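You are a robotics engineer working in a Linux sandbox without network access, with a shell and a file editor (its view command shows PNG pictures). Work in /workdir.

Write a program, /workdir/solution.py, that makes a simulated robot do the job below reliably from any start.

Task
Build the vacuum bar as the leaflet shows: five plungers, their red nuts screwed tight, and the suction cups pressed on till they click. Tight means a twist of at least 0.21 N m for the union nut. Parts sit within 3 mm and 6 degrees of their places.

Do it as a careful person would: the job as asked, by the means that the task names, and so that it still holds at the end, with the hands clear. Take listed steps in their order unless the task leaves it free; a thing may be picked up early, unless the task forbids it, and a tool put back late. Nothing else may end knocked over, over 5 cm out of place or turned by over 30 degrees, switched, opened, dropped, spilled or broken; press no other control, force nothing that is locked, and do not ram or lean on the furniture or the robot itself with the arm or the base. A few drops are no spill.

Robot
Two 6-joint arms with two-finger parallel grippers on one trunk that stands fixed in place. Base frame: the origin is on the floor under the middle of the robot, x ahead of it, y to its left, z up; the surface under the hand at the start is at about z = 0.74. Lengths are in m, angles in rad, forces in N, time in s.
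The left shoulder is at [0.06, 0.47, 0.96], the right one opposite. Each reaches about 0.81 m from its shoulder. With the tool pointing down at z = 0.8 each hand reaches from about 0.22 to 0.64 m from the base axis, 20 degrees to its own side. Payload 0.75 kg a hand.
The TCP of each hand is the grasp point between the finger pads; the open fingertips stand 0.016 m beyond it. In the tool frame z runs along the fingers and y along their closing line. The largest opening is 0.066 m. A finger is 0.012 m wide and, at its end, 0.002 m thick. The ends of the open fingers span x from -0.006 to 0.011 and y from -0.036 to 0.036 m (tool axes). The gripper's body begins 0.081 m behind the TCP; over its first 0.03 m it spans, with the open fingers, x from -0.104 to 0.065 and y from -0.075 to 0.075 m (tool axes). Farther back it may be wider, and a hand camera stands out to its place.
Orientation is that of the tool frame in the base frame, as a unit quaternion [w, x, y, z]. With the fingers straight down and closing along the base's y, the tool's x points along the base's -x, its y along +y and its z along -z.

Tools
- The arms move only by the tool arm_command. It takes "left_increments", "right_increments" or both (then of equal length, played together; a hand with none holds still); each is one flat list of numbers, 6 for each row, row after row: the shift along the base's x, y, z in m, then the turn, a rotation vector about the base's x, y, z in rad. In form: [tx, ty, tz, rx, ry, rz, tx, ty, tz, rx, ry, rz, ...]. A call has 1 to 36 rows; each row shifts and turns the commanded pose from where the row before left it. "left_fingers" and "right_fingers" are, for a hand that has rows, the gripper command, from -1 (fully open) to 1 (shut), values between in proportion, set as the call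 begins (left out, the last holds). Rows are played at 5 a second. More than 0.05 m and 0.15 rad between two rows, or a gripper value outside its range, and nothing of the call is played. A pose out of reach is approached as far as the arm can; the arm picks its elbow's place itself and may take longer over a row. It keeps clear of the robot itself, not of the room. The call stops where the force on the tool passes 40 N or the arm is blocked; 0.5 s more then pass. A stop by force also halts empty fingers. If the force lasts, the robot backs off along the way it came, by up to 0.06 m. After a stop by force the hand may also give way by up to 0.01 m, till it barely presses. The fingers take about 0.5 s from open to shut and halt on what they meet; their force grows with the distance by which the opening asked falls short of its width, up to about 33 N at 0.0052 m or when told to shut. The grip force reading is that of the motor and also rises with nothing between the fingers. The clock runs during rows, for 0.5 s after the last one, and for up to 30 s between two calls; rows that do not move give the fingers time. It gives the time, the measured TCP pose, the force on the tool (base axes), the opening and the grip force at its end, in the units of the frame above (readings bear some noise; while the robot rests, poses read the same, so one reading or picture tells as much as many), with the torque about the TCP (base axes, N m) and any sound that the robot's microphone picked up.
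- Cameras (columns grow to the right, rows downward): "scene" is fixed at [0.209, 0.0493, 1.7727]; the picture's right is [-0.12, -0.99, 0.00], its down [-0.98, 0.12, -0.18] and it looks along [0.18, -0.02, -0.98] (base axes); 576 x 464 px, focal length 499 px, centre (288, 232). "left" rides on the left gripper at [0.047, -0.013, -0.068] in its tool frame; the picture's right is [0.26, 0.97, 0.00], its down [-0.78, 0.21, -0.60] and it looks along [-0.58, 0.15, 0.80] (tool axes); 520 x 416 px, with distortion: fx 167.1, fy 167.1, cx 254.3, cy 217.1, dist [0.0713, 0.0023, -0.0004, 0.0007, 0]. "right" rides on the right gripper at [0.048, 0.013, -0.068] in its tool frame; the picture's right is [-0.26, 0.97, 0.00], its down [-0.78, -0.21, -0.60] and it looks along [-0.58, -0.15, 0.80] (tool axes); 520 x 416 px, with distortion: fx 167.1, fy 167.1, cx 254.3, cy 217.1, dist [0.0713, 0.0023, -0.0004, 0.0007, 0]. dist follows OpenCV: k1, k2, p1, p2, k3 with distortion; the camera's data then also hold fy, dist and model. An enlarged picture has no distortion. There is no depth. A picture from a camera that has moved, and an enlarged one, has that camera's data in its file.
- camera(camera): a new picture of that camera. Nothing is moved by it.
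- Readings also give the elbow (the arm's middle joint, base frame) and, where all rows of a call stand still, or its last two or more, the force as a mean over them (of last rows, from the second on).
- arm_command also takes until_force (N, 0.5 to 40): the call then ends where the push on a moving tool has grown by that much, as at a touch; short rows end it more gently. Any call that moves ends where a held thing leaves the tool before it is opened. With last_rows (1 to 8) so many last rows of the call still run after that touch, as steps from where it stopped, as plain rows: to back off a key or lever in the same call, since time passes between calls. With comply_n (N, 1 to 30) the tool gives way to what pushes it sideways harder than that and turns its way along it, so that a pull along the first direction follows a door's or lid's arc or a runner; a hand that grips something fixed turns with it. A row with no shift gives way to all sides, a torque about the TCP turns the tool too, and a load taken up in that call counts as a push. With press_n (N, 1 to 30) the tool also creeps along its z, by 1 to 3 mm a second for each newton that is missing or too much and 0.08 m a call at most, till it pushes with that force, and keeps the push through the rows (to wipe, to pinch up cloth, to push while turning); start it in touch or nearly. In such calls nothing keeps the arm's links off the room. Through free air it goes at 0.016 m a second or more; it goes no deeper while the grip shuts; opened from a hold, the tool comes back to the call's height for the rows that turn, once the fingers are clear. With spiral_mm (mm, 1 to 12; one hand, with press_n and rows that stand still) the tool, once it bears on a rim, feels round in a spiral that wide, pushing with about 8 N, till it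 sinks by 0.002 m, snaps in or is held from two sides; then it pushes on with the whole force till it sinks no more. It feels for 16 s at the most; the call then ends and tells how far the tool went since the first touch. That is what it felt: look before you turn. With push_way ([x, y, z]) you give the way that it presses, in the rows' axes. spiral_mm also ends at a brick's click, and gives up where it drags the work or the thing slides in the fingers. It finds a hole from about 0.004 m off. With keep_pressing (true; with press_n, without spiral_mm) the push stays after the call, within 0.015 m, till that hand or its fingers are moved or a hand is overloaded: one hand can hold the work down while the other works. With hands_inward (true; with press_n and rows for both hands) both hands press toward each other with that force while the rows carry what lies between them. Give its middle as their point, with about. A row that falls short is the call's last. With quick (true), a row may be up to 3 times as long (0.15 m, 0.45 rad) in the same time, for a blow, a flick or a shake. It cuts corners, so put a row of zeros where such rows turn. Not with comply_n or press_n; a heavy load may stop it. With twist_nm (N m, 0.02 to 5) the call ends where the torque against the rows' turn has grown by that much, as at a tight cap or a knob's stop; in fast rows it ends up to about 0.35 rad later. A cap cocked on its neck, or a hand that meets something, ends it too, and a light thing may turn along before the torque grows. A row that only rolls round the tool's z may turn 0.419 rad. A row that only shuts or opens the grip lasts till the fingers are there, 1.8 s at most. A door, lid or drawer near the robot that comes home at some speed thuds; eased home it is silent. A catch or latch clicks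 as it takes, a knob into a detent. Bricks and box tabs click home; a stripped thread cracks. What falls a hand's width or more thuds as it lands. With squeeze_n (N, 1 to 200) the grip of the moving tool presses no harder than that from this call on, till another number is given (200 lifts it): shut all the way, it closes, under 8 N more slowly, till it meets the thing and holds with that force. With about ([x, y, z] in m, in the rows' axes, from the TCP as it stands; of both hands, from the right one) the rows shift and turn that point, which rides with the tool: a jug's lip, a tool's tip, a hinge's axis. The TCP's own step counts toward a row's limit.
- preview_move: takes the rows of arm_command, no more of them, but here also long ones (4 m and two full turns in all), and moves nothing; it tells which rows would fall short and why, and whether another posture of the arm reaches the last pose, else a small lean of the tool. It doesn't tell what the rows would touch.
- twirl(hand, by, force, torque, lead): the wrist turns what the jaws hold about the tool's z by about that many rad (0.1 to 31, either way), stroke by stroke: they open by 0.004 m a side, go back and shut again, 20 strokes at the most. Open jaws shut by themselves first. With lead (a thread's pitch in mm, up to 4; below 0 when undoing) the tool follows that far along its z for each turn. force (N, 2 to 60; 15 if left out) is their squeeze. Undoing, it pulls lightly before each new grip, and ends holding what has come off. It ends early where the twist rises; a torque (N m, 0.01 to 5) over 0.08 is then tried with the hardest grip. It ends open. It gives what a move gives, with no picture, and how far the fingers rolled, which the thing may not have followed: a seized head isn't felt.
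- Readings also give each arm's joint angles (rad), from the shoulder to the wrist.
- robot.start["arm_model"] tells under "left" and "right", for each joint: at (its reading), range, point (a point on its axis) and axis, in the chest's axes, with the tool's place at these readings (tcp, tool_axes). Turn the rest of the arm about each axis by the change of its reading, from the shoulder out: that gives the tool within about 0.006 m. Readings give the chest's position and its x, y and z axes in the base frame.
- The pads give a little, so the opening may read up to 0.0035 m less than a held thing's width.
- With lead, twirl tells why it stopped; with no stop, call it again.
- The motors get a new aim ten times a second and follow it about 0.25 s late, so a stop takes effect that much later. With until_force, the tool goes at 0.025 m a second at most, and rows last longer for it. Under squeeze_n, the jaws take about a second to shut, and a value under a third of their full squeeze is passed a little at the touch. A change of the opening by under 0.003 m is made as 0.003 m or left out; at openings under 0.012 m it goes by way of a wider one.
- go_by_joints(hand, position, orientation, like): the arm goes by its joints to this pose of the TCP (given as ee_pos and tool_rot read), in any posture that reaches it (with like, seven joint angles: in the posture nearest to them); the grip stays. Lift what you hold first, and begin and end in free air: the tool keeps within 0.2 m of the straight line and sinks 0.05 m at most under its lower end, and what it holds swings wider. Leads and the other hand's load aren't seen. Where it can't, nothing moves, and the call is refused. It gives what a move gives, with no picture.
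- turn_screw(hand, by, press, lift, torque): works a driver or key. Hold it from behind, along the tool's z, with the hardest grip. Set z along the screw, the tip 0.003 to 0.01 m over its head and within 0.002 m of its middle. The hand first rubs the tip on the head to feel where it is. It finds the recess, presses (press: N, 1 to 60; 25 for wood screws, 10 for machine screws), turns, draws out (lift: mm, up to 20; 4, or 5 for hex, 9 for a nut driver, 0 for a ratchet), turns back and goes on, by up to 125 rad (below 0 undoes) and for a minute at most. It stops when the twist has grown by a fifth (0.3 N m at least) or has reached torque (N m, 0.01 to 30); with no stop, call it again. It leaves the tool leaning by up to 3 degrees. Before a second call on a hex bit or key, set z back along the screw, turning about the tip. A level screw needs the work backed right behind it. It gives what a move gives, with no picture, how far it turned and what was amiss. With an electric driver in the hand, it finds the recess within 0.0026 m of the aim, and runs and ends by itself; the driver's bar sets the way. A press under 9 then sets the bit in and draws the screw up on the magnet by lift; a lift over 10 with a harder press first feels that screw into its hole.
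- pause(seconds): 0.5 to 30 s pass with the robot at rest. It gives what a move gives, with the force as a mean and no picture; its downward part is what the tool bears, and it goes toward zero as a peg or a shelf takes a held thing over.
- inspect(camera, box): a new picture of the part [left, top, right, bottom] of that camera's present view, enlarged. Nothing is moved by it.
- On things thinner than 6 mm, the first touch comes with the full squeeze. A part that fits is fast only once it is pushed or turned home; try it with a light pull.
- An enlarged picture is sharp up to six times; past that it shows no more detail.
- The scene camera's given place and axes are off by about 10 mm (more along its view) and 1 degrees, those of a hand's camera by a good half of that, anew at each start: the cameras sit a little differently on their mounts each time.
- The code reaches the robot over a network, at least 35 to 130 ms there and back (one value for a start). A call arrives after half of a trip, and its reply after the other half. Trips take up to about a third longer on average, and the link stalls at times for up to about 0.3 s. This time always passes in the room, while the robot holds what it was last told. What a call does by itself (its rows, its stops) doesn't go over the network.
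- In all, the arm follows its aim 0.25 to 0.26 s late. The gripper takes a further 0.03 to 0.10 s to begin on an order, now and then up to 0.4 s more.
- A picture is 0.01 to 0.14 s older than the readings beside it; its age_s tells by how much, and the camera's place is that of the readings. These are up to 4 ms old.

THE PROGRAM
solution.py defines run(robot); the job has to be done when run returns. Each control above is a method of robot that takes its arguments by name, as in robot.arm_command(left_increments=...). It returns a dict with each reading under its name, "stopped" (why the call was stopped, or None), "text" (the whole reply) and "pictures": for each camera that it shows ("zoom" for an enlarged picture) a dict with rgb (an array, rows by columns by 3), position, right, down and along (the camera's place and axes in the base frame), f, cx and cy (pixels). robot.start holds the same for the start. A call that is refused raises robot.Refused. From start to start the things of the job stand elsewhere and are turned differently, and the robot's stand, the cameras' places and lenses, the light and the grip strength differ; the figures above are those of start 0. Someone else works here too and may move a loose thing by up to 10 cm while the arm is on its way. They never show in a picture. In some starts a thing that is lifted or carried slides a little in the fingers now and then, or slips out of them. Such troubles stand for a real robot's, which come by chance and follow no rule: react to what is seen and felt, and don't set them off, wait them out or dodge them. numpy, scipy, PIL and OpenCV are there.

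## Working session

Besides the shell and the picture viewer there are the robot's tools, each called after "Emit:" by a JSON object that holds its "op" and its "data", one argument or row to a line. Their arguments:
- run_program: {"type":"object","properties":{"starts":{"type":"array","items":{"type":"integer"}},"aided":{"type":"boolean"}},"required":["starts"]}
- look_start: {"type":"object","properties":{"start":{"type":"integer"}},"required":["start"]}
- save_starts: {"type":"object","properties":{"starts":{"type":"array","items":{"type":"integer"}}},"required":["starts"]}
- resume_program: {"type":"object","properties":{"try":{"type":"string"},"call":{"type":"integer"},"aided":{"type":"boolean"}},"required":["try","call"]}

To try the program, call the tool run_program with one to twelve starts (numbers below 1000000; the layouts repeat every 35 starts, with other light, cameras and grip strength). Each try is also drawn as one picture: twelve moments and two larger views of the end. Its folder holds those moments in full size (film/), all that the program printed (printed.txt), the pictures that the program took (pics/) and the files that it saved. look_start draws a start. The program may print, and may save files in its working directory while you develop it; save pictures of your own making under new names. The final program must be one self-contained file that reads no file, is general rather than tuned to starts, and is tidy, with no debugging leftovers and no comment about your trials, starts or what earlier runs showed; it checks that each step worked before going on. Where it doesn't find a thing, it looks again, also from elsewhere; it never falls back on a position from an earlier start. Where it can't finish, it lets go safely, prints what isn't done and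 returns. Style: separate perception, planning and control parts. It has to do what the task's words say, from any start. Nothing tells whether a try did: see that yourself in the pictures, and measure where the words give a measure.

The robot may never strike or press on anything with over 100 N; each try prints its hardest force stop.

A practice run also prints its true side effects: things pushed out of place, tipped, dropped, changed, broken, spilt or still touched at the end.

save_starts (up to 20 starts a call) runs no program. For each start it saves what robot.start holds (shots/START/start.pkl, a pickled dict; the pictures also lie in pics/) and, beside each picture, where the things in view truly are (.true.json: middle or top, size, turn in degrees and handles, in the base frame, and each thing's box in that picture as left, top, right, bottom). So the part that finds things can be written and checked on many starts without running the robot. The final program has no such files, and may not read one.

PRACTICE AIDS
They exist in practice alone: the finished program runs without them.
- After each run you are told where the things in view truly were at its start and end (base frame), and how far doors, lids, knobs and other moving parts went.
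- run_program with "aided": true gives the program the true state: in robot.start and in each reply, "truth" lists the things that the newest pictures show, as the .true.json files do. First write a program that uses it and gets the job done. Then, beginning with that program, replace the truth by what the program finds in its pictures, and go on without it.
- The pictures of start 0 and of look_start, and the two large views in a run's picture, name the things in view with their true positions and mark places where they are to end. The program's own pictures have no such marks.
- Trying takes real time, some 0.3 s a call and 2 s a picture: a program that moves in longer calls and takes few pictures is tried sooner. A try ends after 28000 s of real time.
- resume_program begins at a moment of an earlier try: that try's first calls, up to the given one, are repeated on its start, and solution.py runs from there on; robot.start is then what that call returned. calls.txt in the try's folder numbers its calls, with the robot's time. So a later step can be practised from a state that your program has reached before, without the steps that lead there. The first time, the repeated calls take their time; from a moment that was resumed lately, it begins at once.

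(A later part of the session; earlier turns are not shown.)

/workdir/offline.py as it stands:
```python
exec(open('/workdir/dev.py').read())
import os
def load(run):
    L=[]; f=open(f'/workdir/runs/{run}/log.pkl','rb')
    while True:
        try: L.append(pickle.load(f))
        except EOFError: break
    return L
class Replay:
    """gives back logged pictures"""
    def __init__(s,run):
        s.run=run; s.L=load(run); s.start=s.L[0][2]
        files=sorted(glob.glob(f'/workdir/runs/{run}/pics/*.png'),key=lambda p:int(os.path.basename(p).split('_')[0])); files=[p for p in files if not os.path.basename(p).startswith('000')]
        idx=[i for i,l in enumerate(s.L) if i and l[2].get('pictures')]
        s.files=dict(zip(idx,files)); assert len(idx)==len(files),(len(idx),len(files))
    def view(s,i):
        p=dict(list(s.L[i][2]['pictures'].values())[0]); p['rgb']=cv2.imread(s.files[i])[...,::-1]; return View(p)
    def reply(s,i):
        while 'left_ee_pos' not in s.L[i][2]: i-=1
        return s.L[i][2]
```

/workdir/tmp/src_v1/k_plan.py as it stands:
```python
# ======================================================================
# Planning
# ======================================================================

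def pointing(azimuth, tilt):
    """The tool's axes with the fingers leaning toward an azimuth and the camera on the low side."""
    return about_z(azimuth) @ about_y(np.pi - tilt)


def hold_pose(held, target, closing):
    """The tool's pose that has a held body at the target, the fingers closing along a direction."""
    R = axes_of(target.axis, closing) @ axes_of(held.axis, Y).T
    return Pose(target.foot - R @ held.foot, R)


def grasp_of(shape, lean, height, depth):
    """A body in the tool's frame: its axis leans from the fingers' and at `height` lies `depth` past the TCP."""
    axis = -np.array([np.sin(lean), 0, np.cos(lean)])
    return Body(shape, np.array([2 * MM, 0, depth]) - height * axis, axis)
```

```bash
cd /workdir && cat src/k_plan.py harness.py w.py build.sh
```

```text
# ======================================================================
# Planning: grasps and obstacles
# ======================================================================

HEADROOM = 0.15  # above the table: what the hand and its load keep to on their way
FINGER_ROOM = 16 * MM  # by which the fingers open wider than a part
PINCH = np.array([2.5, 0, 11.5]) * MM  # where the fingers take a part, in the tool's frame


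def pointing(azimuth, tilt):
    """The tool's axes with the fingers leaning toward an azimuth and the camera on the low side."""
    return about_z(azimuth) @ about_y(np.pi - tilt)


def grasp_of(shape, lean, pinch=PINCH):
    """A body in the tool's frame whose axis leans by some angle from the fingers'."""
    axis = -np.array([np.sin(lean), 0, np.cos(lean)])
    return Body(shape, pinch - shape.grip_height * axis, axis)


def lean_of(held):
    return float(np.arctan2(-held.axis[0], -held.axis[2]))


def hold_pose(held, target, closing):
    """The tool's pose that has a held body at the target, the fingers closing toward an azimuth."""
    R = axes_of(target.axis, heading(closing)) @ axes_of(held.axis, Y).T
    return Pose(target.foot - R @ held.foot, R)


def above_table(pose, table_z):
    """The pose, raised if the fingertips would touch the table."""
    tips = pose.out(np.vstack([finger_corners(0, side, back=0) for side in (-1, 1)]))
    return pose.shifted(max(table_z + 0.8 * MM - tips[:, 2].min(), 0) * UP)


def block(xs, ys, zs, spacing):
    """Points that fill a box, given in millimetres."""
    lines = [np.linspace(low, high, int(np.ceil((high - low) / spacing)) + 1) for low, high in (xs, ys, zs)]
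    return np.array(list(itertools.product(*lines))) * MM


def hand_points(camera_y):
    return np.vstack([block((-24, 24), (-77, 77), (-105, -81), 12),  # the fingers' rail
                      block((30, 63), (camera_y - 10, camera_y + 10), (-92, -81), 11),  # the camera's bracket
                      block((42, 60), (camera_y - 10, camera_y + 10), (-68, -68), 10),  # the camera
                      block((-104, -55), (-25, 25), (-140, -92), 13),  # the box opposite
                      block((-30, 30), (-30, 30), (-225, -105), 30)])


HAND_BODY = {"left": hand_points(-13), "right": hand_points(13)}


def finger_points(gap):
    points = np.vstack([block((max(-2 - 0.345 * back, -28), min(8 + 0.204 * back, 28)),
                              (0.09 * back, min(1.6 + 0.432 * back, 30)), (16 - back, 16 - back), 10)
                        for back in (0, 6, 12, 19, 27, 35, 44, 53, 62, 72, 84)]) + gap / 2 * Y
    return np.vstack([points, points * [1, -1, 1]])


class Obstacles:
    """How high things stand on the table, cell by cell."""
    CELL, CORNER, SIZE = 2 * MM, np.array([0.0, -0.66]), (450, 720)
    MARGINS = np.array([4, 6, 8, 12, 16]) * MM
    FLAT_THINGS = 20 * MM  # the height taken for whatever else covers the table

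    def __init__(self, table_z, ground, bodies):
        self.table_z = table_z
        self.heights = ground.copy()
        circle = np.array([heading(turn) for turn in np.arange(12) * np.pi / 6])
        for body in bodies:
            for radius, height in body.shape.rims:
                middle = body.point(height)
                self.raise_to(middle + radius * circle, middle[2] + radius * length(body.axis[:2]) - table_z)
        self.ceilings = [np.maximum(cv2.dilate(self.heights, disc(margin / self.CELL)) + 0.4 * margin,
                                    cv2.dilate(self.heights, disc(0.5 * margin / self.CELL)) + margin)
                         for margin in self.MARGINS]

    @classmethod
    def cells(cls, points):
        """The rows and columns of some points."""
        cells = np.clip(np.round((points[..., :2] - cls.CORNER) / cls.CELL), 0, np.subtract(cls.SIZE, 1)).astype(int)
        return cells[..., 0], cells[..., 1]

    @classmethod
    def grid(cls, z, stride=1):
        places = np.moveaxis(np.mgrid[:cls.SIZE[0]:stride, :cls.SIZE[1]:stride], 0, -1) * cls.CELL + cls.CORNER
        return np.dstack([places, np.full(places.shape[:2], z)])

    @classmethod
    def ground(cls, world):
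        """The heights of the bar and of all that isn't a part; -1 where the table is bare."""
        coarse = cls.grid(world.table_z, 2)
        bare = np.zeros(coarse.shape[:2], bool)
        for name, angles, mask in world.floor_views:
            camera = world.camera(name, angles)
            near = ~bare & (np.linalg.norm(coarse - camera.p, axis=-1) < 0.45)
            bare[near] = share_in(world.arms[name].wide_view, camera, mask, coarse[near][:, None]) > 0
        covered = np.uint8(~bare).repeat(2, 0).repeat(2, 1)
        covered &= cv2.dilate(cv2.erode(covered, disc(14 * MM / cls.CELL)), disc(20 * MM / cls.CELL))
        along, beyond, _ = np.moveaxis(world.bar_frame().into(cls.grid(0)) * [1, -1, 1], -1, 0)
        inward = cv2.distanceTransform(covered, cv2.DIST_L2, 3) * cls.CELL
        leaflet = (beyond > 0.15) * (np.abs(along) < 0.35) * np.clip(2.5 * (inward - 20 * MM), 0, 0.25)
        heights = np.where(covered, cls.FLAT_THINGS + leaflet * world.bar_known, -1)
        heights[(np.abs(np.abs(along) - 151 * MM) < 16 * MM) & (np.abs(beyond) < 46 * MM)] = cls.FLAT_THINGS
        heights[(np.abs(along) < 185 * MM) & (np.abs(beyond) < 21 * MM)] = BAR_TOP
        return heights.astype(np.float32)

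    def raise_to(self, outline, height):
        rows, columns = self.cells(outline)
        patch = self.heights[rows.min():rows.max() + 1, columns.min():columns.max() + 1]
        corners = np.int32(np.c_[columns - columns.min(), rows - rows.min()])
        inside = cv2.fillConvexPoly(np.zeros(patch.shape, np.uint8), corners, 1) > 0
        patch[inside] = np.maximum(patch[inside], height)

    def clearance(self, name, poses, gap):
        """The margin by which a hand, in each of an array of poses, clears everything."""
        points = np.vstack([HAND_BODY[name], finger_points(gap)]) @ np.swapaxes(poses.R, -1, -2) + poses.p[:, None]
        cells, levels = self.cells(points), points[..., 2] - self.table_z
        passed = np.sum([np.all(levels > ceiling[cells], 1) for ceiling in self.ceilings], 0)
        over_table = np.maximum(levels[:, :len(HAND_BODY[name])].min(1) - 5 * MM, 0)
        return np.minimum(np.r_[0, self.MARGINS][passed], over_table)

    def room(self):
        """Each cell's distance from the nearest thing or edge of the table."""
        return cv2.distanceTransform(np.uint8(self.heights < 0), cv2.DIST_L2, 3) * self.CELL


# ======================================================================
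# Planning: which hand takes which part where
# ======================================================================

class Planner:
    """Weighs the ways of holding and carrying things."""
    LEANS = np.arange(-180, 180, 5) * DEG
    CLOSINGS = np.arange(-180, 180, 5) * DEG
    MAX_TILT = 52 * DEG
    REGRASP = 6.0  # the cost of setting a part down on the way
    HOPELESS = 1e3

    def __init__(self, world):
        self.world = world
        self.mapped, self.heights = None, None
        self.unrest = 0.0  # chance in the costs, so that a way that failed isn't chosen for ever
        self.chance = np.random.default_rng(0)

    @property
    def ground(self):
        known = len(self.world.floor_views), tuple(np.round(self.world.state[self.world.bar] / [1, 1, 5] / MM))
        if known != self.mapped:
            self.mapped, self.heights = known, Obstacles.ground(self.world)
        return self.heights

    def obstacles(self, without=(), more=()):
        return Obstacles(self.world.table_z, self.ground, self.world.bodies(without) + list(more))

    def route(self, name, start, goal, held):
        """Joint angles that lead from above one pose to above another, over everything between."""
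        arm = self.world.arms[name]
        ceiling = self.world.table_z + np.maximum(cv2.dilate(self.ground, disc(8)), HEADROOM)
        load = [held.foot, held.point(held.shape.height)] if held else []
        points = np.vstack([HAND_BODY[name], finger_points(MAX_GAP / 2)] + load)

        def over(pose):
            outer = pose.out(points)
            return arm.within_reach(pose.shifted(max(np.max(ceiling[Obstacles.cells(outer)] - outer[:, 2]), 0) * UP))

        first, last = arm.angles(over(start)), arm.angles(over(goal))
        path = np.linspace(first, last, int(np.max(np.abs(last - first) / [1, 1, 1, 2, 2, 2]) / 0.068) + 2)
        for angles in itertools.chain(path[1:-1], path[1:-1]):
            angles[:3] = arm.angles(over(arm.pose(angles)))[:3]
        return path

    def closings(self, body):
        return azimuth_of(body.axis) + np.array([-0.5, 0.5]) * np.pi if body.lying else self.CLOSINGS

    def costs(self, name, body, obstacles, rise, leans=LEANS, pinch=PINCH):
        """The cost of holding a body, by lean and closing direction. The hand has to be able to rise from there."""
        arm, shape = self.world.arms[name], body.shape
        outer = np.array([axes_of(body.axis, heading(closing)) for closing in self.closings(body)])
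        inner = np.array([axes_of(grasp_of(shape, lean).axis, Y).T for lean in leans])
        R = outer @ inner[:, None]
        poses = Pose(body.point(shape.grip_height) - R @ pinch, R)
        angles = arm.angles(poses)
        readings = angles - self.world.offsets(name)
        span = np.maximum(*(np.linalg.norm(arm.stretch(poses.shifted(step * UP)), axis=-1) for step in (0, rise)))
        tilt = np.arccos(np.clip(-R[..., 2, 2], -1, 1))
        usable = ((tilt < self.MAX_TILT) & (span < arm.reach) & (span > 0.2)
                  & (readings[..., 4] > 0.35) & (np.abs(readings[..., 3]) < 1.9)
                  & np.all((readings > arm.limits[:, 0] + 0.12) & (readings < arm.limits[:, 1] - [0.12, 0.04, *[0.12] * 4]), -1))
        clearance = np.zeros(usable.shape)
        gap = shape.grip_width + FINGER_ROOM
        clearance[usable] = obstacles.clearance(name, Pose(poses.p[usable], R[usable]), gap)
        cost = ((tilt / (28 * DEG)) ** 2 * np.where(R[..., 2, 0] > 0, 2, 1)
                + 0.5 * readings[..., 3] ** 2 + 0.1 * readings[..., 5] ** 4 / 4
                + 5 * np.maximum(0.7 - readings[..., 4], 0) ** 2
                + np.maximum(1 + (span - arm.reach) / 0.025, 0) ** 2
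                + 8 * (1 - clearance / Obstacles.MARGINS[-1]) ** 2
                + self.unrest * self.chance.random(usable.shape[0])[:, None])
        return np.where(clearance >= Obstacles.MARGINS[0], cost, np.inf)

    def task(self, target):
        """For a loose part, a part to be fitted or a resting body: the body, its obstacles and the rise."""
        if isinstance(target, Body):
            return target, self.obstacles(), 0.04
        if isinstance(target, Part):
            return self.world.body(target), self.obstacles([target]), 0.04
        stack = self.world.stacks[target.number]
        top = max(fitting.level + fitting.shape.height for fitting in stack)
        return self.world.body(target), self.obstacles(stack), top - target.level + 0.015

    def table(self, body, obstacles, rise):
        """The least cost of holding a body, by hand and lean."""
        return np.array([self.costs(name, body, obstacles, rise).min(1) for name in HANDS])

    def closing(self, name, target, lean):
        """The best closing direction for a hand that holds the target at a lean."""
        body, obstacles, rise = self.task(target)
        costs = self.costs(name, body, obstacles, rise, [lean])[0]
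        if np.isinf(costs.min()):
            raise Mishap(f"the {name} hand has no room for the {body.shape.name}")
        return self.closings(body)[costs.argmin()]

    def rests(self, shape, obstacles, lying):
        """Some bodies at free places where a part could be set down."""
        room, places = obstacles.room(), Obstacles.grid(self.world.table_z)
        far = np.array([np.linalg.norm((places - arm.shoulder)[..., :2], axis=-1) for arm in self.world.arms.values()])
        spots = []
        for distances in (far.max(0), far[0], far[1]):
            merit = np.where(room > 32 * MM, 2 * np.minimum(room, 0.06) - np.abs(distances - 0.42), -np.inf)
            for _ in range(4):
                if np.isfinite(merit.max()):
                    spots.append(places[np.unravel_index(merit.argmax(), merit.shape)])
                    merit[np.linalg.norm(places - spots[-1], axis=-1) < 0.06] = -np.inf
        poses = [(UP, 0)] + [shape.on_side(azimuth) for azimuth in np.arange(0, 360, 30) * DEG if lying]
        return [Body(shape, spot + level * UP - shape.height / 2 * axis * [1, 1, 0], axis)
                for spot in spots for axis, level in poses]

    def nearest_rest(self, name, held):
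        """The easiest place for a hand to get rid of what it holds."""
        obstacles = self.obstacles()
        rests = self.rests(held.shape, obstacles, lying=abs(lean_of(held)) > 45 * DEG)
        return min(rests, key=lambda body: self.costs(name, body, obstacles, 0.04, [lean_of(held)]).min())

    def next_move(self, shape, stacks):
        """What to carry next: (hand's name, lean, part, the fitting it becomes or the body it rests as)."""
        parts, obstacles = self.world.parts(shape), self.obstacles()
        fittings = [stack[0].bearing(shape, shape.home) for stack in stacks]
        rests = self.rests(shape, obstacles, not all(self.world.body(part).upright for part in parts))
        targets = fittings + rests
        sources = np.array([self.table(*self.task(part)) for part in parts])
        tables = np.array([self.table(*self.task(fitting)) for fitting in fittings]
                          + [self.table(body, obstacles, 0.04) for body in rests])
        steps = np.array([(table + tables).min((1, 2)) for table in tables[len(fittings):]]).reshape(-1, len(targets))
        onward = np.full((len(targets), len(fittings)), np.inf)  # from each target on to each socket
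        np.fill_diagonal(onward, 0)
        for _ in range(3):
            onward[len(fittings):] = self.REGRASP + (steps[..., None] + onward).min(1)
        ways = (sources[:, None] + tables).min((2, 3))[..., None] + onward  # by part, first target and socket
        totals = np.minimum(ways.min(1), self.HOPELESS)
        pairs = [pair for pair in zip(*linear_sum_assignment(totals)) if totals[pair] < self.HOPELESS]
        if not pairs:
            raise Mishap(f"no {shape.name} can be brought to a free socket")
        part, socket = max(pairs, key=lambda pair: tables[pair[1]].min() - 0.3 * sources[pair[0]].min())
        target = ways[part, :, socket].argmin()
        hand, lean = np.unravel_index((sources[part] + tables[target]).argmin(), tables[target].shape)
        return HANDS[hand], self.LEANS[lean], parts[part], targets[target]

    def early_move(self):
        """Like next_move, for a part that the things on the bar would later put out of reach. None if there is none."""
        world = self.world
        fittings = [stack[0].bearing(shape, shape.home) for stack in world.stacks for shape in (PLUNGER, NUT, CUP)]
        finished = [world.body(fitting) for fitting in fittings]
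        for part in world.parts(NUT) + world.parts(CUP):
            body = world.body(part)
            later = self.table(body, self.obstacles([part], finished), 0.04).min()
            if later < self.REGRASP:
                continue
            now, obstacles = self.table(*self.task(part)), self.obstacles(more=finished)
            rests = self.rests(part.shape, obstacles, not body.upright)
            ways = np.array([now + self.table(rest, obstacles, 0.04) for rest in rests])
            if rests and ways.min() < later - 1:
                rest, hand, lean = np.unravel_index(ways.argmin(), ways.shape)
                return HANDS[hand], self.LEANS[lean], part, rests[rest]
        return None

    def strokes(self, nut):
        """How to screw a nut down: (hand's name, grasp, the closing directions of one stroke)."""
        stack = self.world.stacks[nut.number]
        body, obstacles = self.world.body(nut.bearing(NUT, NUT.home)), self.obstacles(stack)
        best = 0, None
        for name, lean in itertools.product(HANDS, np.arange(0, 51, 5) * DEG):
            pinch = PINCH if lean else PINCH * [0.3, 1, 1]
            usable = np.isfinite(self.costs(name, body, obstacles, 0.02, [lean], pinch)[0])
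            for last in np.flatnonzero(usable & ~np.roll(usable, 1)):
                count = np.roll(usable, -last).argmin()
                merit = (count - 1) * (1 - lean / (100 * DEG))
                if merit > best[0]:
                    closings = self.CLOSINGS[last] + np.arange(count)[::-1] * (self.CLOSINGS[1] - self.CLOSINGS[0])
                    best = merit, (name, grasp_of(NUT, lean, pinch), closings)
        if best[1] is None:
            raise Mishap("no hand can turn the nut")
        return best[1]
# ---------------- development harness ----------------
import pickle, time, traceback, os, sys
np.set_printoptions(precision=1, suppress=True, linewidth=220, formatter={'float': lambda v: '%.1f' % v})
_LOG = open('out.txt', 'w')
CALLS = [0]
def log(*a):
    _LOG.write('[%d] ' % CALLS[0] + ' '.join(('%.2f' % v if isinstance(v, float) else str(v)) for v in a) + '\n'); _LOG.flush()
class Spy:
    def __init__(s, robot):
        s.robot = robot; s.start = robot.start; s.Refused = robot.Refused; s.f = open('log.pkl', 'wb'); s.truth = robot.start.get('truth')
        pickle.dump(('start', {}, robot.start), s.f)
    def __getattr__(s, name):
        if name.startswith('__'): raise AttributeError(name)
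        def call(**kw):
            r = getattr(s.robot, name)(**kw); CALLS[0] += 1
            q = dict(r); q['pictures'] = {c: {k: v for k, v in p.items() if k != 'rgb'} for c, p in r.get('pictures', {}).items()}
            pickle.dump((name, kw, q), s.f); s.f.flush()
            if r.get('truth'): s.truth = r['truth']
            return r
        return call
def overlay(view, bodies, hidden=None, size=300, text=''):
    px = [Outline(view, b, hidden).pixels for b in bodies]; A = np.vstack(px)
    if not len(A): return
    c = (A.min(0) + A.max(0)) / 2; r = (A.max(0) - A.min(0)).max() * 0.65 + 8
    s = size / 2 / r; M = np.array([[-s, 0, size / 2 + s * c[0]], [0, -s, size / 2 + s * c[1]]])
    im = cv2.warpAffine((255 * (view.rgb[..., ::-1] / 255.) ** 0.75).astype(np.uint8), M, (size, size), flags=cv2.INTER_CUBIC)
    for p in -A * s + M[:, 2]: cv2.circle(im, tuple(np.round(p * 16).astype(int)), 10, (255, 0, 255), -1, cv2.LINE_AA, 4)
    cv2.putText(im, text, (2, 12), 0, 0.42, (0, 255, 255), 1, cv2.LINE_AA)
    return im
_locate = locate
_N = [0]
def locate(view, guesses, reach, depth_spread, lean_spread=0.0, hidden=None, **kw):
    fit = _locate(view, guesses, reach, depth_spread, lean_spread, hidden, **kw)
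    if fit is not None and view.f > 200:
        _N[0] += 1
        im = overlay(view, [fit.body], hidden, text='%d %s %.2f %.2f' % (CALLS[0], fit.body.shape.name, fit.score, fit.share))
        if im is not None: cv2.imwrite('fit_%04d_%04d.jpg' % (CALLS[0], _N[0]), im)
    return fit
def show(hand, tag='', goal=None):
    r = hand.reply; P = hand.pose
    e = '' if goal is None else 'miss %s %s' % (P.step_to(goal)[:3] * 1000, P.step_to(goal)[3:] / DEG)
    log(tag, hand.name[0], 'p', P.p * 1000, e, 'F', hand.reading('contact_force'), 'Tz %.2f' % (hand.reading('wrist_torque') @ P.R[:, 2]), 'gap %.1f' % (hand.gap * 1000), 'gf', r[hand.name + '_finger_force'], r['stopped'] or '', *[k + '=' + str(v) for k, v in r.items() if not k.startswith(('left_', 'right_', 'chest', 'pictures', 'text', 'stopped', 'truth', 'left joints', 'right joints', 'arm_model'))])
class _Keep(pickle.Pickler):
    def persistent_id(s, o):
        if isinstance(o, Spy): return 'robot'
        if isinstance(o, Shape): return o.name
    def reducer_override(s, o):
        if isinstance(o, type) and globals().get(o.__name__) is o and o.__module__ == __name__: return (eval, ('__import__("builtins").SOL[%r]' % o.__name__,))
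        return NotImplemented
def checkpoint(obj, tag):
    with open('state_%d.pkl' % CALLS[0], 'wb') as f: _Keep(f).dump((CALLS[0], obj))
    log('CHECKPOINT', tag)
def restore(path, robot):
    import builtins; builtins.SOL = globals()
    u = pickle.Unpickler(open(path, 'rb'))
    class U(pickle.Unpickler):
        def persistent_load(s, k): return robot if k == 'robot' else {x.name: x for x in (PLUNGER, NUT, CUP, SOCKET)}[k]
    CALLS[0], obj = U(open(path, 'rb')).load()
    return obj
def guarded(f):
    def run(robot):
        try: f(Spy(robot))
        except Exception: log('CRASH', traceback.format_exc()); print('crash')
    return run
# ---------------- logging wrapper ----------------
import functools
def _fmt(v):
    if isinstance(v, Part): return 'Part(%s)' % v.shape.name
    if isinstance(v, Fitting): return 'Fit(%s,%d,%.1f)' % (v.shape.name, v.number, v.level * 1000)
    if isinstance(v, Body): return 'Body(%s,%s,%s)' % (v.shape.name, v.foot * 1000, (v.axis / DEG).round(1))
    if isinstance(v, Shape): return v.name
    if isinstance(v, Pose): return 'Pose(%s)' % (v.p * 1000)
    if isinstance(v, (float, np.floating)): return '%.4g' % v
    if isinstance(v, (tuple, list)): return '(' + ','.join(_fmt(x) for x in v[:6]) + ')'
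    if isinstance(v, np.ndarray): return 'arr%s' % (v.shape,) if v.size > 6 else str(v.round(3).tolist())
    if callable(v) or isinstance(v, View): return '.'
    return str(v)
DEPTH = [0]
def trace(cls, name, before=True, after=None):
    f = getattr(cls, name)
    @functools.wraps(f)
    def g(self, *a, **k):
        who = getattr(self, 'name', None) or getattr(getattr(self, 'hand', None), 'name', ' ')
        head = '  ' * DEPTH[0] + who[0] + '.' + name + _fmt(a)
        if before: log(head); DEPTH[0] += 1
        try: r = f(self, *a, **k)
        except Mishap as e:
            log(head, 'MISHAP', e); raise
        finally:
            if before: DEPTH[0] -= 1
        if not before or r is not None or after: log(head if not before else '  ' * DEPTH[0] + name, '->', _fmt(r), after(self, r, *a) if after else '')
        return r
    setattr(cls, name, g)
for _n in [n for n in vars(Worker) if n[0] != '_' and callable(getattr(Worker, n)) and n not in ('view_pose', 'holding', 'level', 'travel', 'rise', 'confirm', 'check_held', 'feels_tight')]: trace(Worker, _n)
for _n in ('next_move', 'early_move', 'strokes'): trace(Planner, _n, False)
for _n in ('search', 'recover'): trace(Job, _n, False)
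def _held(s, r, *a):
    h = s.hand.held
    return 'pinch %s axis %s' % ((h.point(h.shape.grip_height) - PINCH) * 1000, np.array([lean_of(h), h.axis[1]]) / DEG) if h else ''
def _world(s, r, *a):
    w = s.world
    return '%s bar %s off %s tz %.1f' % (''.join(p.shape.name[0] for p in w.loose), w.state[w.bar] * [1000, 1000, 1 / DEG], w.offsets(s.hand.name) / DEG, w.table_z * 1000)
trace(Eye, 'sight_held', False, _held)
trace(Eye, 'scan', False, _world)
trace(Eye, 'calibrate', False, lambda s, r: s.world.state[s.world.slots[s.hand.name][12:15]] * 1000)
trace(Eye, 'adopt', False, lambda s, r, *a: _fmt(s.world.body(s.world.loose[-1])) + ' %.2f' % a[0].score)
trace(Eye, 'seat_of', False)
_sight = Eye.sight
def sight(self, thing, *a, **k):
    b = self.world.body(thing).foot - self.hand.pose.out(PINCH)
    r = _sight(self, thing, *a, **k)
    log('  ' * DEPTH[0] + 'sight', _fmt(thing), r, 'rel', (self.world.body(thing).foot - self.hand.pose.out(PINCH)) * 1000, 'chg', (self.world.body(thing).foot - self.hand.pose.out(PINCH) - b) * 1000)
    return r
Eye.sight = sight
_command = Hand.command
def command(self, rows, gap=None, **o):
    _command(self, rows, gap, **o); r = self.reply; P = self.pose
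    log('  ' * DEPTH[0] + '.', self.name[0], 't%.0f n%d' % (r['t'], len(rows)), 'p', P.out(PINCH) * 1000, 'az %.0f' % (azimuth_of(P.R[:, 1]) / DEG), 'F', self.reading('contact_force'), 'T %.2f gap %.1f' % (self.twist, self.gap * 1000), r['stopped'] or '', r.get('heard') or '', 'REACH' if 'out of reach' in r['text'] else '', o or '')
Hand.command = command
_step = Job.step
def step(self):
    checkpoint(self, 't %.0f %s' % (max(w.hand.reply['t'] for w in self.workers.values()), [len(s) - 1 for s in self.world.stacks]))
    return _step(self)
Job.step = step
_run = run
RESUME = None
def _go(robot):
    if RESUME:
        job = restore(RESUME, robot)
        Job.survey = lambda self: None
        Job.__new__ = lambda cls, *a: job
        Job.__init__ = lambda self, *a: None
    _run(robot)
    log('END')
run = guarded(_go)
#!/bin/sh
# build.sh -> final program;  build.sh exp.py -> program + harness + experiment
cd /workdir
if [ -n "$1" ]; then cat src/[a-z]_*.py harness.py "$@" > solution.py; else cat src/[a-z]_*.py > solution.py; fi
python3 -m py_compile solution.py && wc -l solution.py
```

```bash
cd /workdir && cat an_cmd.py an_e.py; cat runs/014_start0/calls.txt | awk '{print $2}' | sort | uniq -c | sort -rn | head; head -5 runs/014_start0/calls.txt; grep -c . runs/014_start0/calls.txt runs/014_start7/calls.txt; grep CHECKPOINT runs/014_start0/out.txt
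```

```text
exec(open('/workdir/offline.py').read())
import sys
def quat(q): return Rotation.from_quat(np.r_[q[1:],q[0]]).as_matrix()
def track(run):
    L=load(run); start=L[0][2]; out=[]
    arms={n:Arm(start,n) for n in HANDS}
    C={n:Pose(start[n+'_ee_pos'],quat(start[n+'_tool_rot'])) for n in HANDS}
    for i,(name,kw,r) in enumerate(L):
        if name!='arm_command': continue
        n='left' if 'left_increments' in kw else 'right'; arm=arms[n]
        rows=np.reshape(kw[n+'_increments'],(-1,6)); C0=C[n]
        for row in rows: C[n]=Pose(C[n].p+row[:3],rot(row[3:])@C[n].R)
        M=Pose(r[n+'_ee_pos'],quat(r[n+'_tool_rot']))
        q=np.array(r[n+'_joint angles'])[Arm.JOINTS]*arm.mirror
        rad=unit((M.p-arm.shoulder)*[1,1,0]); B=np.array([rad,cross(UP,rad),UP])
        e=M.step_to(C[n]); reset=bool(r['stopped']) or 'out of reach' in r['text']
        out.append(dict(i=i,n=n,rows=rows,q=q,e=np.r_[B@e[:3],B@e[3:]],step=B@(C[n].p-C0.p),last=B@rows[np.abs(rows).sum(1)>0][-1,:3] if rows.any() else np.zeros(3),dist=length((M.p-arm.shoulder)[:2]),span=length(arm.stretch(M)),eq=arm.angles(C[n])-q,kw={k:v for k,v in kw.items() if 'incr' not in k},reset=reset,r=r,F=B@r[n+'_contact_force'],M=M,C=C[n],arm=arm))
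        if reset: C[n]=M
    return out
if __name__=='__main__':
    np.set_printoptions(formatter={'float':lambda v:'%5.1f'%v})
    for s in track(sys.argv[1]):
        if int(sys.argv[2])<=s['i']<=int(sys.argv[3]):
            print(s['i'],s['n'][0],'%2d'%len(s['rows']),'sp %.0f'%(s['span']*1e3),'step',np.clip(s['step']*1e3,-99,99),'e',s['e']*1e3,'eq',(s['eq']*1e3).round().astype(int).tolist(),'G' if s['kw'] else '','RESET'*s['reset'])
exec(open('/workdir/an_cmd.py').read().split("if __name__")[0])
np.set_printoptions(formatter={'float':lambda v:'%5.1f'%v})
S=[]
for run in ('014_start0','014_start7'):
    T=track(run); seen=set()
    for a,b in zip(T,T[1:]):
        if a['reset']: seen.add(a['n'])
        b['prev']=a if a['n']==b['n'] else None; b['clean']=b['n'] not in seen; b['run']=run
    S+=T[1:]
free=[s for s in S if s['clean'] and s['M'].p[2]<0.93 and 'twist_nm' not in s['kw']]
def stats(tag,L):
    E=np.array([s['e'] for s in L])*1e3; print('%-22s'%tag,len(L),'mean',E.mean(0),'std',E.std(0))
for n in HANDS:
    for lo,hi in ((0.3,0.45),(0.45,0.54),(0.54,0.61)):
        L=[s for s in free if s['n']==n and lo<s['span']<hi]
        stats('%s %.2f down'%(n,lo),[s for s in L if s['step'][2]<-0.015 and np.hypot(*s['step'][:2])<0.01])
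        stats('%s %.2f up'%(n,lo),[s for s in L if s['step'][2]>0.04 and np.hypot(*s['step'][:2])<0.01])
D=[s for s in free if s['step'][2]<-0.015 and np.hypot(*s['step'][:2])<0.01]
print('tangential: step, e, prev e');
for s in sorted(D,key=lambda s:s['step'][1]): print('%.1f:%.1f(%.1f)'%(s['step'][1]*1e3,s['e'][1]*1e3,s['prev']['e'][1]*1e3 if s['prev'] else 0),end=' ')
print(); print('radial')
for s in sorted(D,key=lambda s:s['step'][0]): print('%.1f:%.1f(%.1f)'%(s['step'][0]*1e3,s['e'][0]*1e3,s['prev']['e'][0]*1e3 if s['prev'] else 0),end=' ')
      1 94.7
      1 925.8
      1 920.5
      1 92.5
      1 92.4
      1 919.0
      1 918.8
      1 918.7
      1 913.2
      1 913.1
1 4.7 s arm_command
2 7.1 s arm_command
3 8.8 s arm_command
4 8.9 s camera
5 9.0 s inspect
runs/014_start0/calls.txt:590
runs/014_start7/calls.txt:639
[48] CHECKPOINT t 57 [0, 0, 0, 0, 0]
[80] CHECKPOINT t 95 [0, 0, 1, 0, 0]
[113] CHECKPOINT t 130 [0, 0, 1, 1, 0]
[140] CHECKPOINT t 158 [0, 0, 1, 1, 1]
[183] CHECKPOINT t 204 [1, 0, 1, 1, 1]
[213] CHECKPOINT t 241 [1, 1, 1, 1, 1]
[270] CHECKPOINT t 312 [1, 1, 1, 1, 1]
[275] CHECKPOINT t 320 [1, 1, 1, 1, 1]
[282] CHECKPOINT t 339 [1, 1, 1, 1, 1]
[287] CHECKPOINT t 349 [1, 1, 1, 1, 1]
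[293] CHECKPOINT t 362 [1, 1, 1, 1, 1]
[298] CHECKPOINT t 369 [1, 1, 1, 1, 1]
[303] CHECKPOINT t 375 [1, 1, 1, 1, 1]
[311] CHECKPOINT t 394 [1, 1, 1, 1, 1]
[316] CHECKPOINT t 400 [1, 1, 1, 1, 1]
[327] CHECKPOINT t 424 [1, 1, 1, 1, 1]
[332] CHECKPOINT t 432 [1, 1, 1, 1, 1]
[337] CHECKPOINT t 440 [1, 1, 1, 1, 1]
[344] CHECKPOINT t 458 [1, 1, 1, 1, 1]
[375] CHECKPOINT t 500 [2, 1, 1, 1, 1]
[419] CHECKPOINT t 612 [2, 1, 1, 1, 1]
[424] CHECKPOINT t 626 [2, 1, 1, 1, 1]
[430] CHECKPOINT t 640 [2, 1, 1, 1, 1]
[435] CHECKPOINT t 648 [2, 1, 1, 1, 1]
[441] CHECKPOINT t 659 [2, 1, 1, 1, 1]
[446] CHECKPOINT t 665 [2, 1, 1, 1, 1]
[451] CHECKPOINT t 671 [2, 1, 1, 1, 1]
[456] CHECKPOINT t 677 [2, 1, 1, 1, 1]
[462] CHECKPOINT t 692 [2, 1, 1, 1, 1]
[467] CHECKPOINT t 699 [2, 1, 1, 1, 1]
[472] CHECKPOINT t 707 [2, 1, 1, 1, 1]
[505] CHECKPOINT t 746 [2, 2, 1, 1, 1]
[552] CHECKPOINT t 856 [2, 2, 1, 1, 1]
[557] CHECKPOINT t 870 [2, 2, 1, 1, 1]
[562] CHECKPOINT t 876 [2, 2, 1, 1, 1]
[568] CHECKPOINT t 889 [2, 2, 1, 1, 1]
[574] CHECKPOINT t 903 [2, 2, 1, 1, 1]
[579] CHECKPOINT t 908 [2, 2, 1, 1, 1]
[584] CHECKPOINT t 913 [2, 2, 1, 1, 1]
```

```bash
cd /workdir && ./py an_e.py | cut -c1-1500; sed -n '/^\[48\] CHECK/,/^\[80\] CHECK/p' runs/014_start0/out.txt | cut -c1-170
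```

```text
left 0.30 down         5 mean [  1.3   0.4  -6.3  16.7   3.9  -1.8] std [  0.5   1.6   0.9   2.0   1.7   1.6]
left 0.30 up           1 mean [  4.3  -0.5   9.2  12.1 -32.7   5.8] std [  0.0   0.0   0.0   0.0   0.0   0.0]
left 0.45 down         10 mean [  0.7  -0.2  -4.0  14.0   3.4   2.2] std [  1.5   1.5   2.7   2.9   6.2   4.4]
left 0.45 up           5 mean [  4.5  -0.0  14.6  11.4 -33.9  -1.4] std [  1.0   0.6   2.6   3.5   2.8   4.2]
left 0.54 down         19 mean [  1.7   0.3  -2.3  12.1  -3.1   2.8] std [  1.0   1.7   1.0   8.3   6.4   4.3]
left 0.54 up           3 mean [  3.1  -0.1  20.5  14.9 -41.9   0.8] std [  0.4   0.8   3.5   1.5   3.6   4.2]
right 0.30 down        2 mean [ -0.1   3.0  -6.0 -17.2   2.5  -5.8] std [  0.1   0.4   0.1   0.6   2.1   3.3]
right 0.30 up          2 mean [  4.5   1.6   2.8 -15.1 -33.1  -3.7] std [  1.5   2.3   0.8   1.1  10.7   3.6]
right 0.45 down        3 mean [  1.6  -0.5  -4.3 -16.0  -0.6   0.8] std [  0.9   0.4   2.7   3.1   1.0   1.4]
right 0.45 up          1 mean [  5.0  -0.4  18.1 -17.7 -36.9  -2.0] std [  0.0   0.0   0.0   0.0   0.0   0.0]
right 0.54 down        29 mean [  2.2   1.5  -0.6 -12.4 -11.2  -0.9] std [  1.3   2.0   5.1  11.0  15.5   4.2]
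right 0.54 up          7 mean [  3.4   2.1  18.8 -14.4 -38.3   0.0] std [  1.1   1.4   3.2   3.7   2.4   5.6]
tangential: step, e, prev e
-9.2:-3.2(-4.7) -5.7:-1.5(3.1) -5.5:-2.5(1.8) -5.3:-1.2(-0.2) -3.8:0.2(3.3) -3.6:-0.8(0.7) -2.9:-1.1(0.3) -2.9:-1.0(2.0) -2.7:-0.7(0.8) -2.7:-1.5(-3.2) -2.6:-1.9(-2.3) -2.6:-1.1(-0.3) -2.2:-0.3(1.5) -2.0:0.7(-1.0) -1.8:2.2(3.2) -1.7:-0.8(-0.5) -1.7:-0.6(-1.8) -1.2:-0.4(0.5) -1.2:1.9(4.2) -1.1:0.7(2.8) -1.1:1.4(2.6) -1.1:2.1(2.6) -1.1:0.9(-1.5) -1.0:-1.0(-0.7) -0.4:0.8(1.3) -0.3:2.7(3.2) -0.2:-0.9(-1.4) -0.2:1.3(1.7) -0.1:-1.7(-0.1) -0.1:-1.3(-2.5) 0.2:3.4(2.7) 0.6:-1.1(-1.9) 0.7:-0.1(-0.8) 0.7:4.2(4.6) 0.8:1.8(1.0) 1.0:-3.5(-2.3) 1.1:-1.8(-0.9) 1.1:0.3(0.2) 1.2:0.7(-1.0) 1.2:3.3(4.1) 1.3:4.0(4.2) 1.3:0.2(-0.8) 1.3:4.2(4.1) 1.4:1.5(0.4) 1.5:4.7(1.5) 1.8:1.4(-0.2) 1.9:0.4(-0.9) 2.1:-0.5(0.4) 2.2:1.4(-0.6) 2.2:-1.0(-1.5) 2.3:1.4(-0.3) 2.5:0.4(-4.0) 2.6:1.4(-1.2) 2.6:0.3(1.1) 2.7:2.8(3.1) 2.7:2.7(0.9) 2.7:0.7(3.4) 2.8:4.3(3.9) 2.8:2.6(1.4) 3.0:5.6(3.8) 3.2:1.8(-1.9) 3.3:3.0(-1.6) 3.6:-0.3(2.4) 3.8:1.8(2.2) 3.8:-0.3(1.1) 4.9:2.0(3.8) 5.3:1.8(0.5) 6.0:2.2(3.0) 7.0:2.0(-3.2) 7.2:3.1(3.7) 
radial
-8.4:1.5(4.0) -7.7:1.0(1.8) -4.0:1.6(5.3) -4.0:2.2(3.3) -3.7:0.4(6.6) -3.2:1.1(3.5) -2.9:1.9(-0.1) -2.8:1.0(1.7) -2.8:0.9(5.4) -2.7:0.6(2.4) -2.6:-0.3(1.2) -2.6:0.5(5.3) -2.5:2.8(7.9) -2.5:0.3(0.8) -2.4:2.8(4.8) -2.3:2.7(6.6) -2.2:2.0(5.0) -2.0:1.7(2.9) -2.0:2.9(6.4) -1.9:1.2(4.5) -1.9:2.3(4.0) -1.8:2.2(4.7) -1.7:-3.1(3.0) -1.7:-0.5(-1.4) -1.7:1.7(1.0) -1.6:0.6(-0.1) -1.5:0.6(1.7) -1.4:1.8(2.2) -1.3:0.7(3.9) -1.2:1.7(0.2) -1.2:2.5(3.1) -1.1:1.2(1.3) -1.1:2.3(5.5) -1.0:2.7(1.6) -0.8:1.1(2.4) -0.5:0.8(0.6) -0.5:4.1(2.3) -0.4:2.7(2.6) -0.4:-0.2(-0.1) -0.3:0.6(-0.3) -0.1:2.0(1.8) -0.1:0.5(0.7) -0.0:0.9(0.6) 0.1:1.8(2.9) 0.1:1.5(0.8) 0.2:0.9(0.7) 0.3:2.8(1.2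) 0.4:2.8(4.3) 0.4:0.7(2.4) 0.6:2.1(2.1) 0.7:0.8(4.1) 0.7:1.4(2.2) 1.0:2.0(0.6) 1.0:1.8(1.4) 1.1:1.4(0.3) 1.1:4.7(1.0) 1.3:1.0(1.0) 1.3:2.1(1.7) 1.4:1.3(1.3) 1.5:2.1(2.0) 1.7:1.4(2.3) 1.8:2.6(3.1) 2.2:3.1(4.7) 2.5:0.6(2.1) 2.5:2.9(3.7) 3.0:-0.1(1.2) 3.4:1.8(4.5) 4.9:3.9(1.8) 5.7:6.9(2.2) 7.8:6.9(0.6) 
[48] CHECKPOINT t 57 [0, 0, 0, 0, 0]
[48]  .search(.) -> True 
[48]  .search(.) -> True 
[48]  .early_move() -> None 
[48]  .next_move(plunger,((Fit(socket,0,0.0)),(Fit(socket,1,0.0)),(Fit(socket,2,0.0)),(Fit(socket,3,0.0)),(Fit(socket,4,0.0)))) -> (left,0.2618,Part(plunger),Fit(plunger,
[48] r.park()
[49]   . r t64 n16 p [298.0 -518.5 1040.1] az 90 F [5.5 -0.7 2.4] T 0.03 gap 65.7    
[49] l.pick(Part(plunger),0.2618)
[50]   . l t69 n23 p [624.2 222.1 882.5] az 65 F [-5.4 2.4 -0.2] T -0.00 gap 28.1    
[51]   l.scan() -> None cccpnnncnppppcn bar [447.8 12.9 92.6] off [-0.9 -0.1 0.1 1.4 -2.3 1.2] tz 739.9
[52]   sight Part(plunger) True rel [0.9 -1.7 -144.1] chg [-1.1 -1.3 -0.6]
[53]   . l t71 n4 p [624.3 220.1 824.1] az 65 F [1.9 -1.1 2.7] T 0.00 gap 28.1    
[54]   sight Part(plunger) True rel [0.7 -0.4 -84.1] chg [-0.5 -1.1 0.1]
[55]   . l t72 n2 p [623.3 220.6 786.2] az 65 F [2.5 -0.6 2.7] T -0.01 gap 28.1    
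[56]   sight Part(plunger) True rel [2.0 -0.1 -46.8] chg [-0.2 -0.2 -0.5]
[57]   . l t73 n1 p [624.1 221.0 782.8] az 65 F [-13.2 4.7 1.0] T 0.04 gap 28.1    
[58]   . l t74 n1 p [626.7 221.0 782.7] az 65 F [-14.0 5.0 0.8] T 0.02 gap 28.1    
[59]   . l t75 n3 p [628.0 220.4 783.1] az 65 F [0.5 0.6 2.7] T 0.01 gap 10.4    {'squeeze_n': 200}
[60]   . l t78 n10 p [630.9 220.4 928.6] az 65 F [-13.9 6.3 -3.8] T 0.02 gap 10.4    
[61]   l.sight_held() -> True pinch [-0.5 0.1 1.4] axis [14.3 0.8]
[61] l.fit(Fit(plunger,2,1.8))
[62]   . l t81 n11 p [444.4 12.9 895.7] az 45 F [-2.1 1.9 1.4] T 0.03 gap 10.4    
[63]   l.sight_held() -> True pinch [-0.7 0.1 1.9] axis [14.6 0.7]
[64]   sight Fit(socket,2,0.0) True rel [3.1 -1.1 -107.2] chg [-0.5 -0.9 0.7]
[65]   . l t82 n2 p [449.5 16.8 869.5] az 46 F [0.6 -1.0 2.7] T -0.06 gap 10.4    
[66]   l.sight_held(.,(Fit(socket,2,0.0))) -> True pinch [-0.7 0.1 1.9] axis [14.7 0.7]
[66]   sight Fit(socket,2,0.0) True rel [-1.3 -3.7 -81.1] chg [0.5 0.1 0.5]
[66]   l.line_up(Fit(socket,2,0.0),.)
[67]     . l t84 n1 p [447.7 14.7 854.5] az 45 F [1.2 -0.8 3.1] T 0.02 gap 10.4    
[68]     l.sight_held(.,(Fit(socket,2,0.0))) -> True pinch [-0.8 0.2 2.1] axis [14.8 0.7]
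[68]     sight Fit(socket,2,0.0) True rel [0.0 -1.6 -66.8] chg [0.1 0.2 -0.2]
[69]     . l t84 n1 p [447.3 15.1 851.9] az 45 F [4.8 -4.8 0.2] T -0.02 gap 10.4    
[70]     l.sight_held(.,(Fit(socket,2,0.0))) -> True pinch [-0.8 0.2 2.1] axis [14.8 0.7]
[70]     sight Fit(socket,2,0.0) True rel [0.6 -1.8 -64.4] chg [0.2 0.4 -0.3]
[71]     . l t86 n1 p [445.1 14.1 852.4] az 45 F [-0.3 0.8 -0.7] T 0.00 gap 10.4    
[72]     l.sight_held(.,(Fit(socket,2,0.0))) -> True pinch [-0.8 0.2 2.0] axis [14.8 0.6]
[72]     sight Fit(socket,2,0.0) True rel [2.3 -1.7 -64.5] chg [-0.3 -0.3 -0.0]
[73]     . l t87 n1 p [444.4 11.6 855.2] az 45 F [-3.2 3.4 0.4] T -0.03 gap 10.4    
[74]     l.sight_held(.,(Fit(socket,2,0.0))) -> True pinch [-0.8 0.2 2.1] axis [14.8 0.6]
[74]     sight Fit(socket,2,0.0) True rel [3.6 1.3 -66.9] chg [0.3 0.0 0.4]
[74]   l.lower_plunger(Fit(plunger,2,1.8),.,0.018)
[75]     . l t89 n7 p [448.2 13.4 842.1] az 45 F [1.6 -1.2 2.0] T 0.04 gap 10.4    
[76]     . l t90 n3 p [447.8 13.8 833.3] az 45 F [1.6 -1.4 5.4] T -0.01 gap 10.4    
[76]   lower_plunger -> True 
[76]   l.release()
[77]     . l t91 n1 p [448.2 13.3 833.5] az 45 F [-4.3 5.0 6.0] T -0.02 gap 10.4    
[78]     . l t92 n3 p [447.1 12.7 833.2] az 45 F [0.3 -0.4 2.4] T -0.01 gap 28.4    {'squeeze_n': 200}
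[78]   l.check_seat(Fit(plunger,2,1.8))
[79]     sight Fit(socket,2,0.0) True rel [0.5 -0.5 -45.2] chg [-0.2 -0.5 0.1]
[79]     l.seat_of(Fit(plunger,2,1.8),0.00175,0.00975) -> (0.002223,2.966e-08) 
[79]   check_seat -> (0.002223,2.966e-08) 
[80]   . l t95 n6 p [448.3 11.4 888.9] az 45 F [0.8 -1.4 -4.6] T -0.02 gap 28.4    
[80] CHECKPOINT t 95 [0, 0, 1, 0, 0]
```

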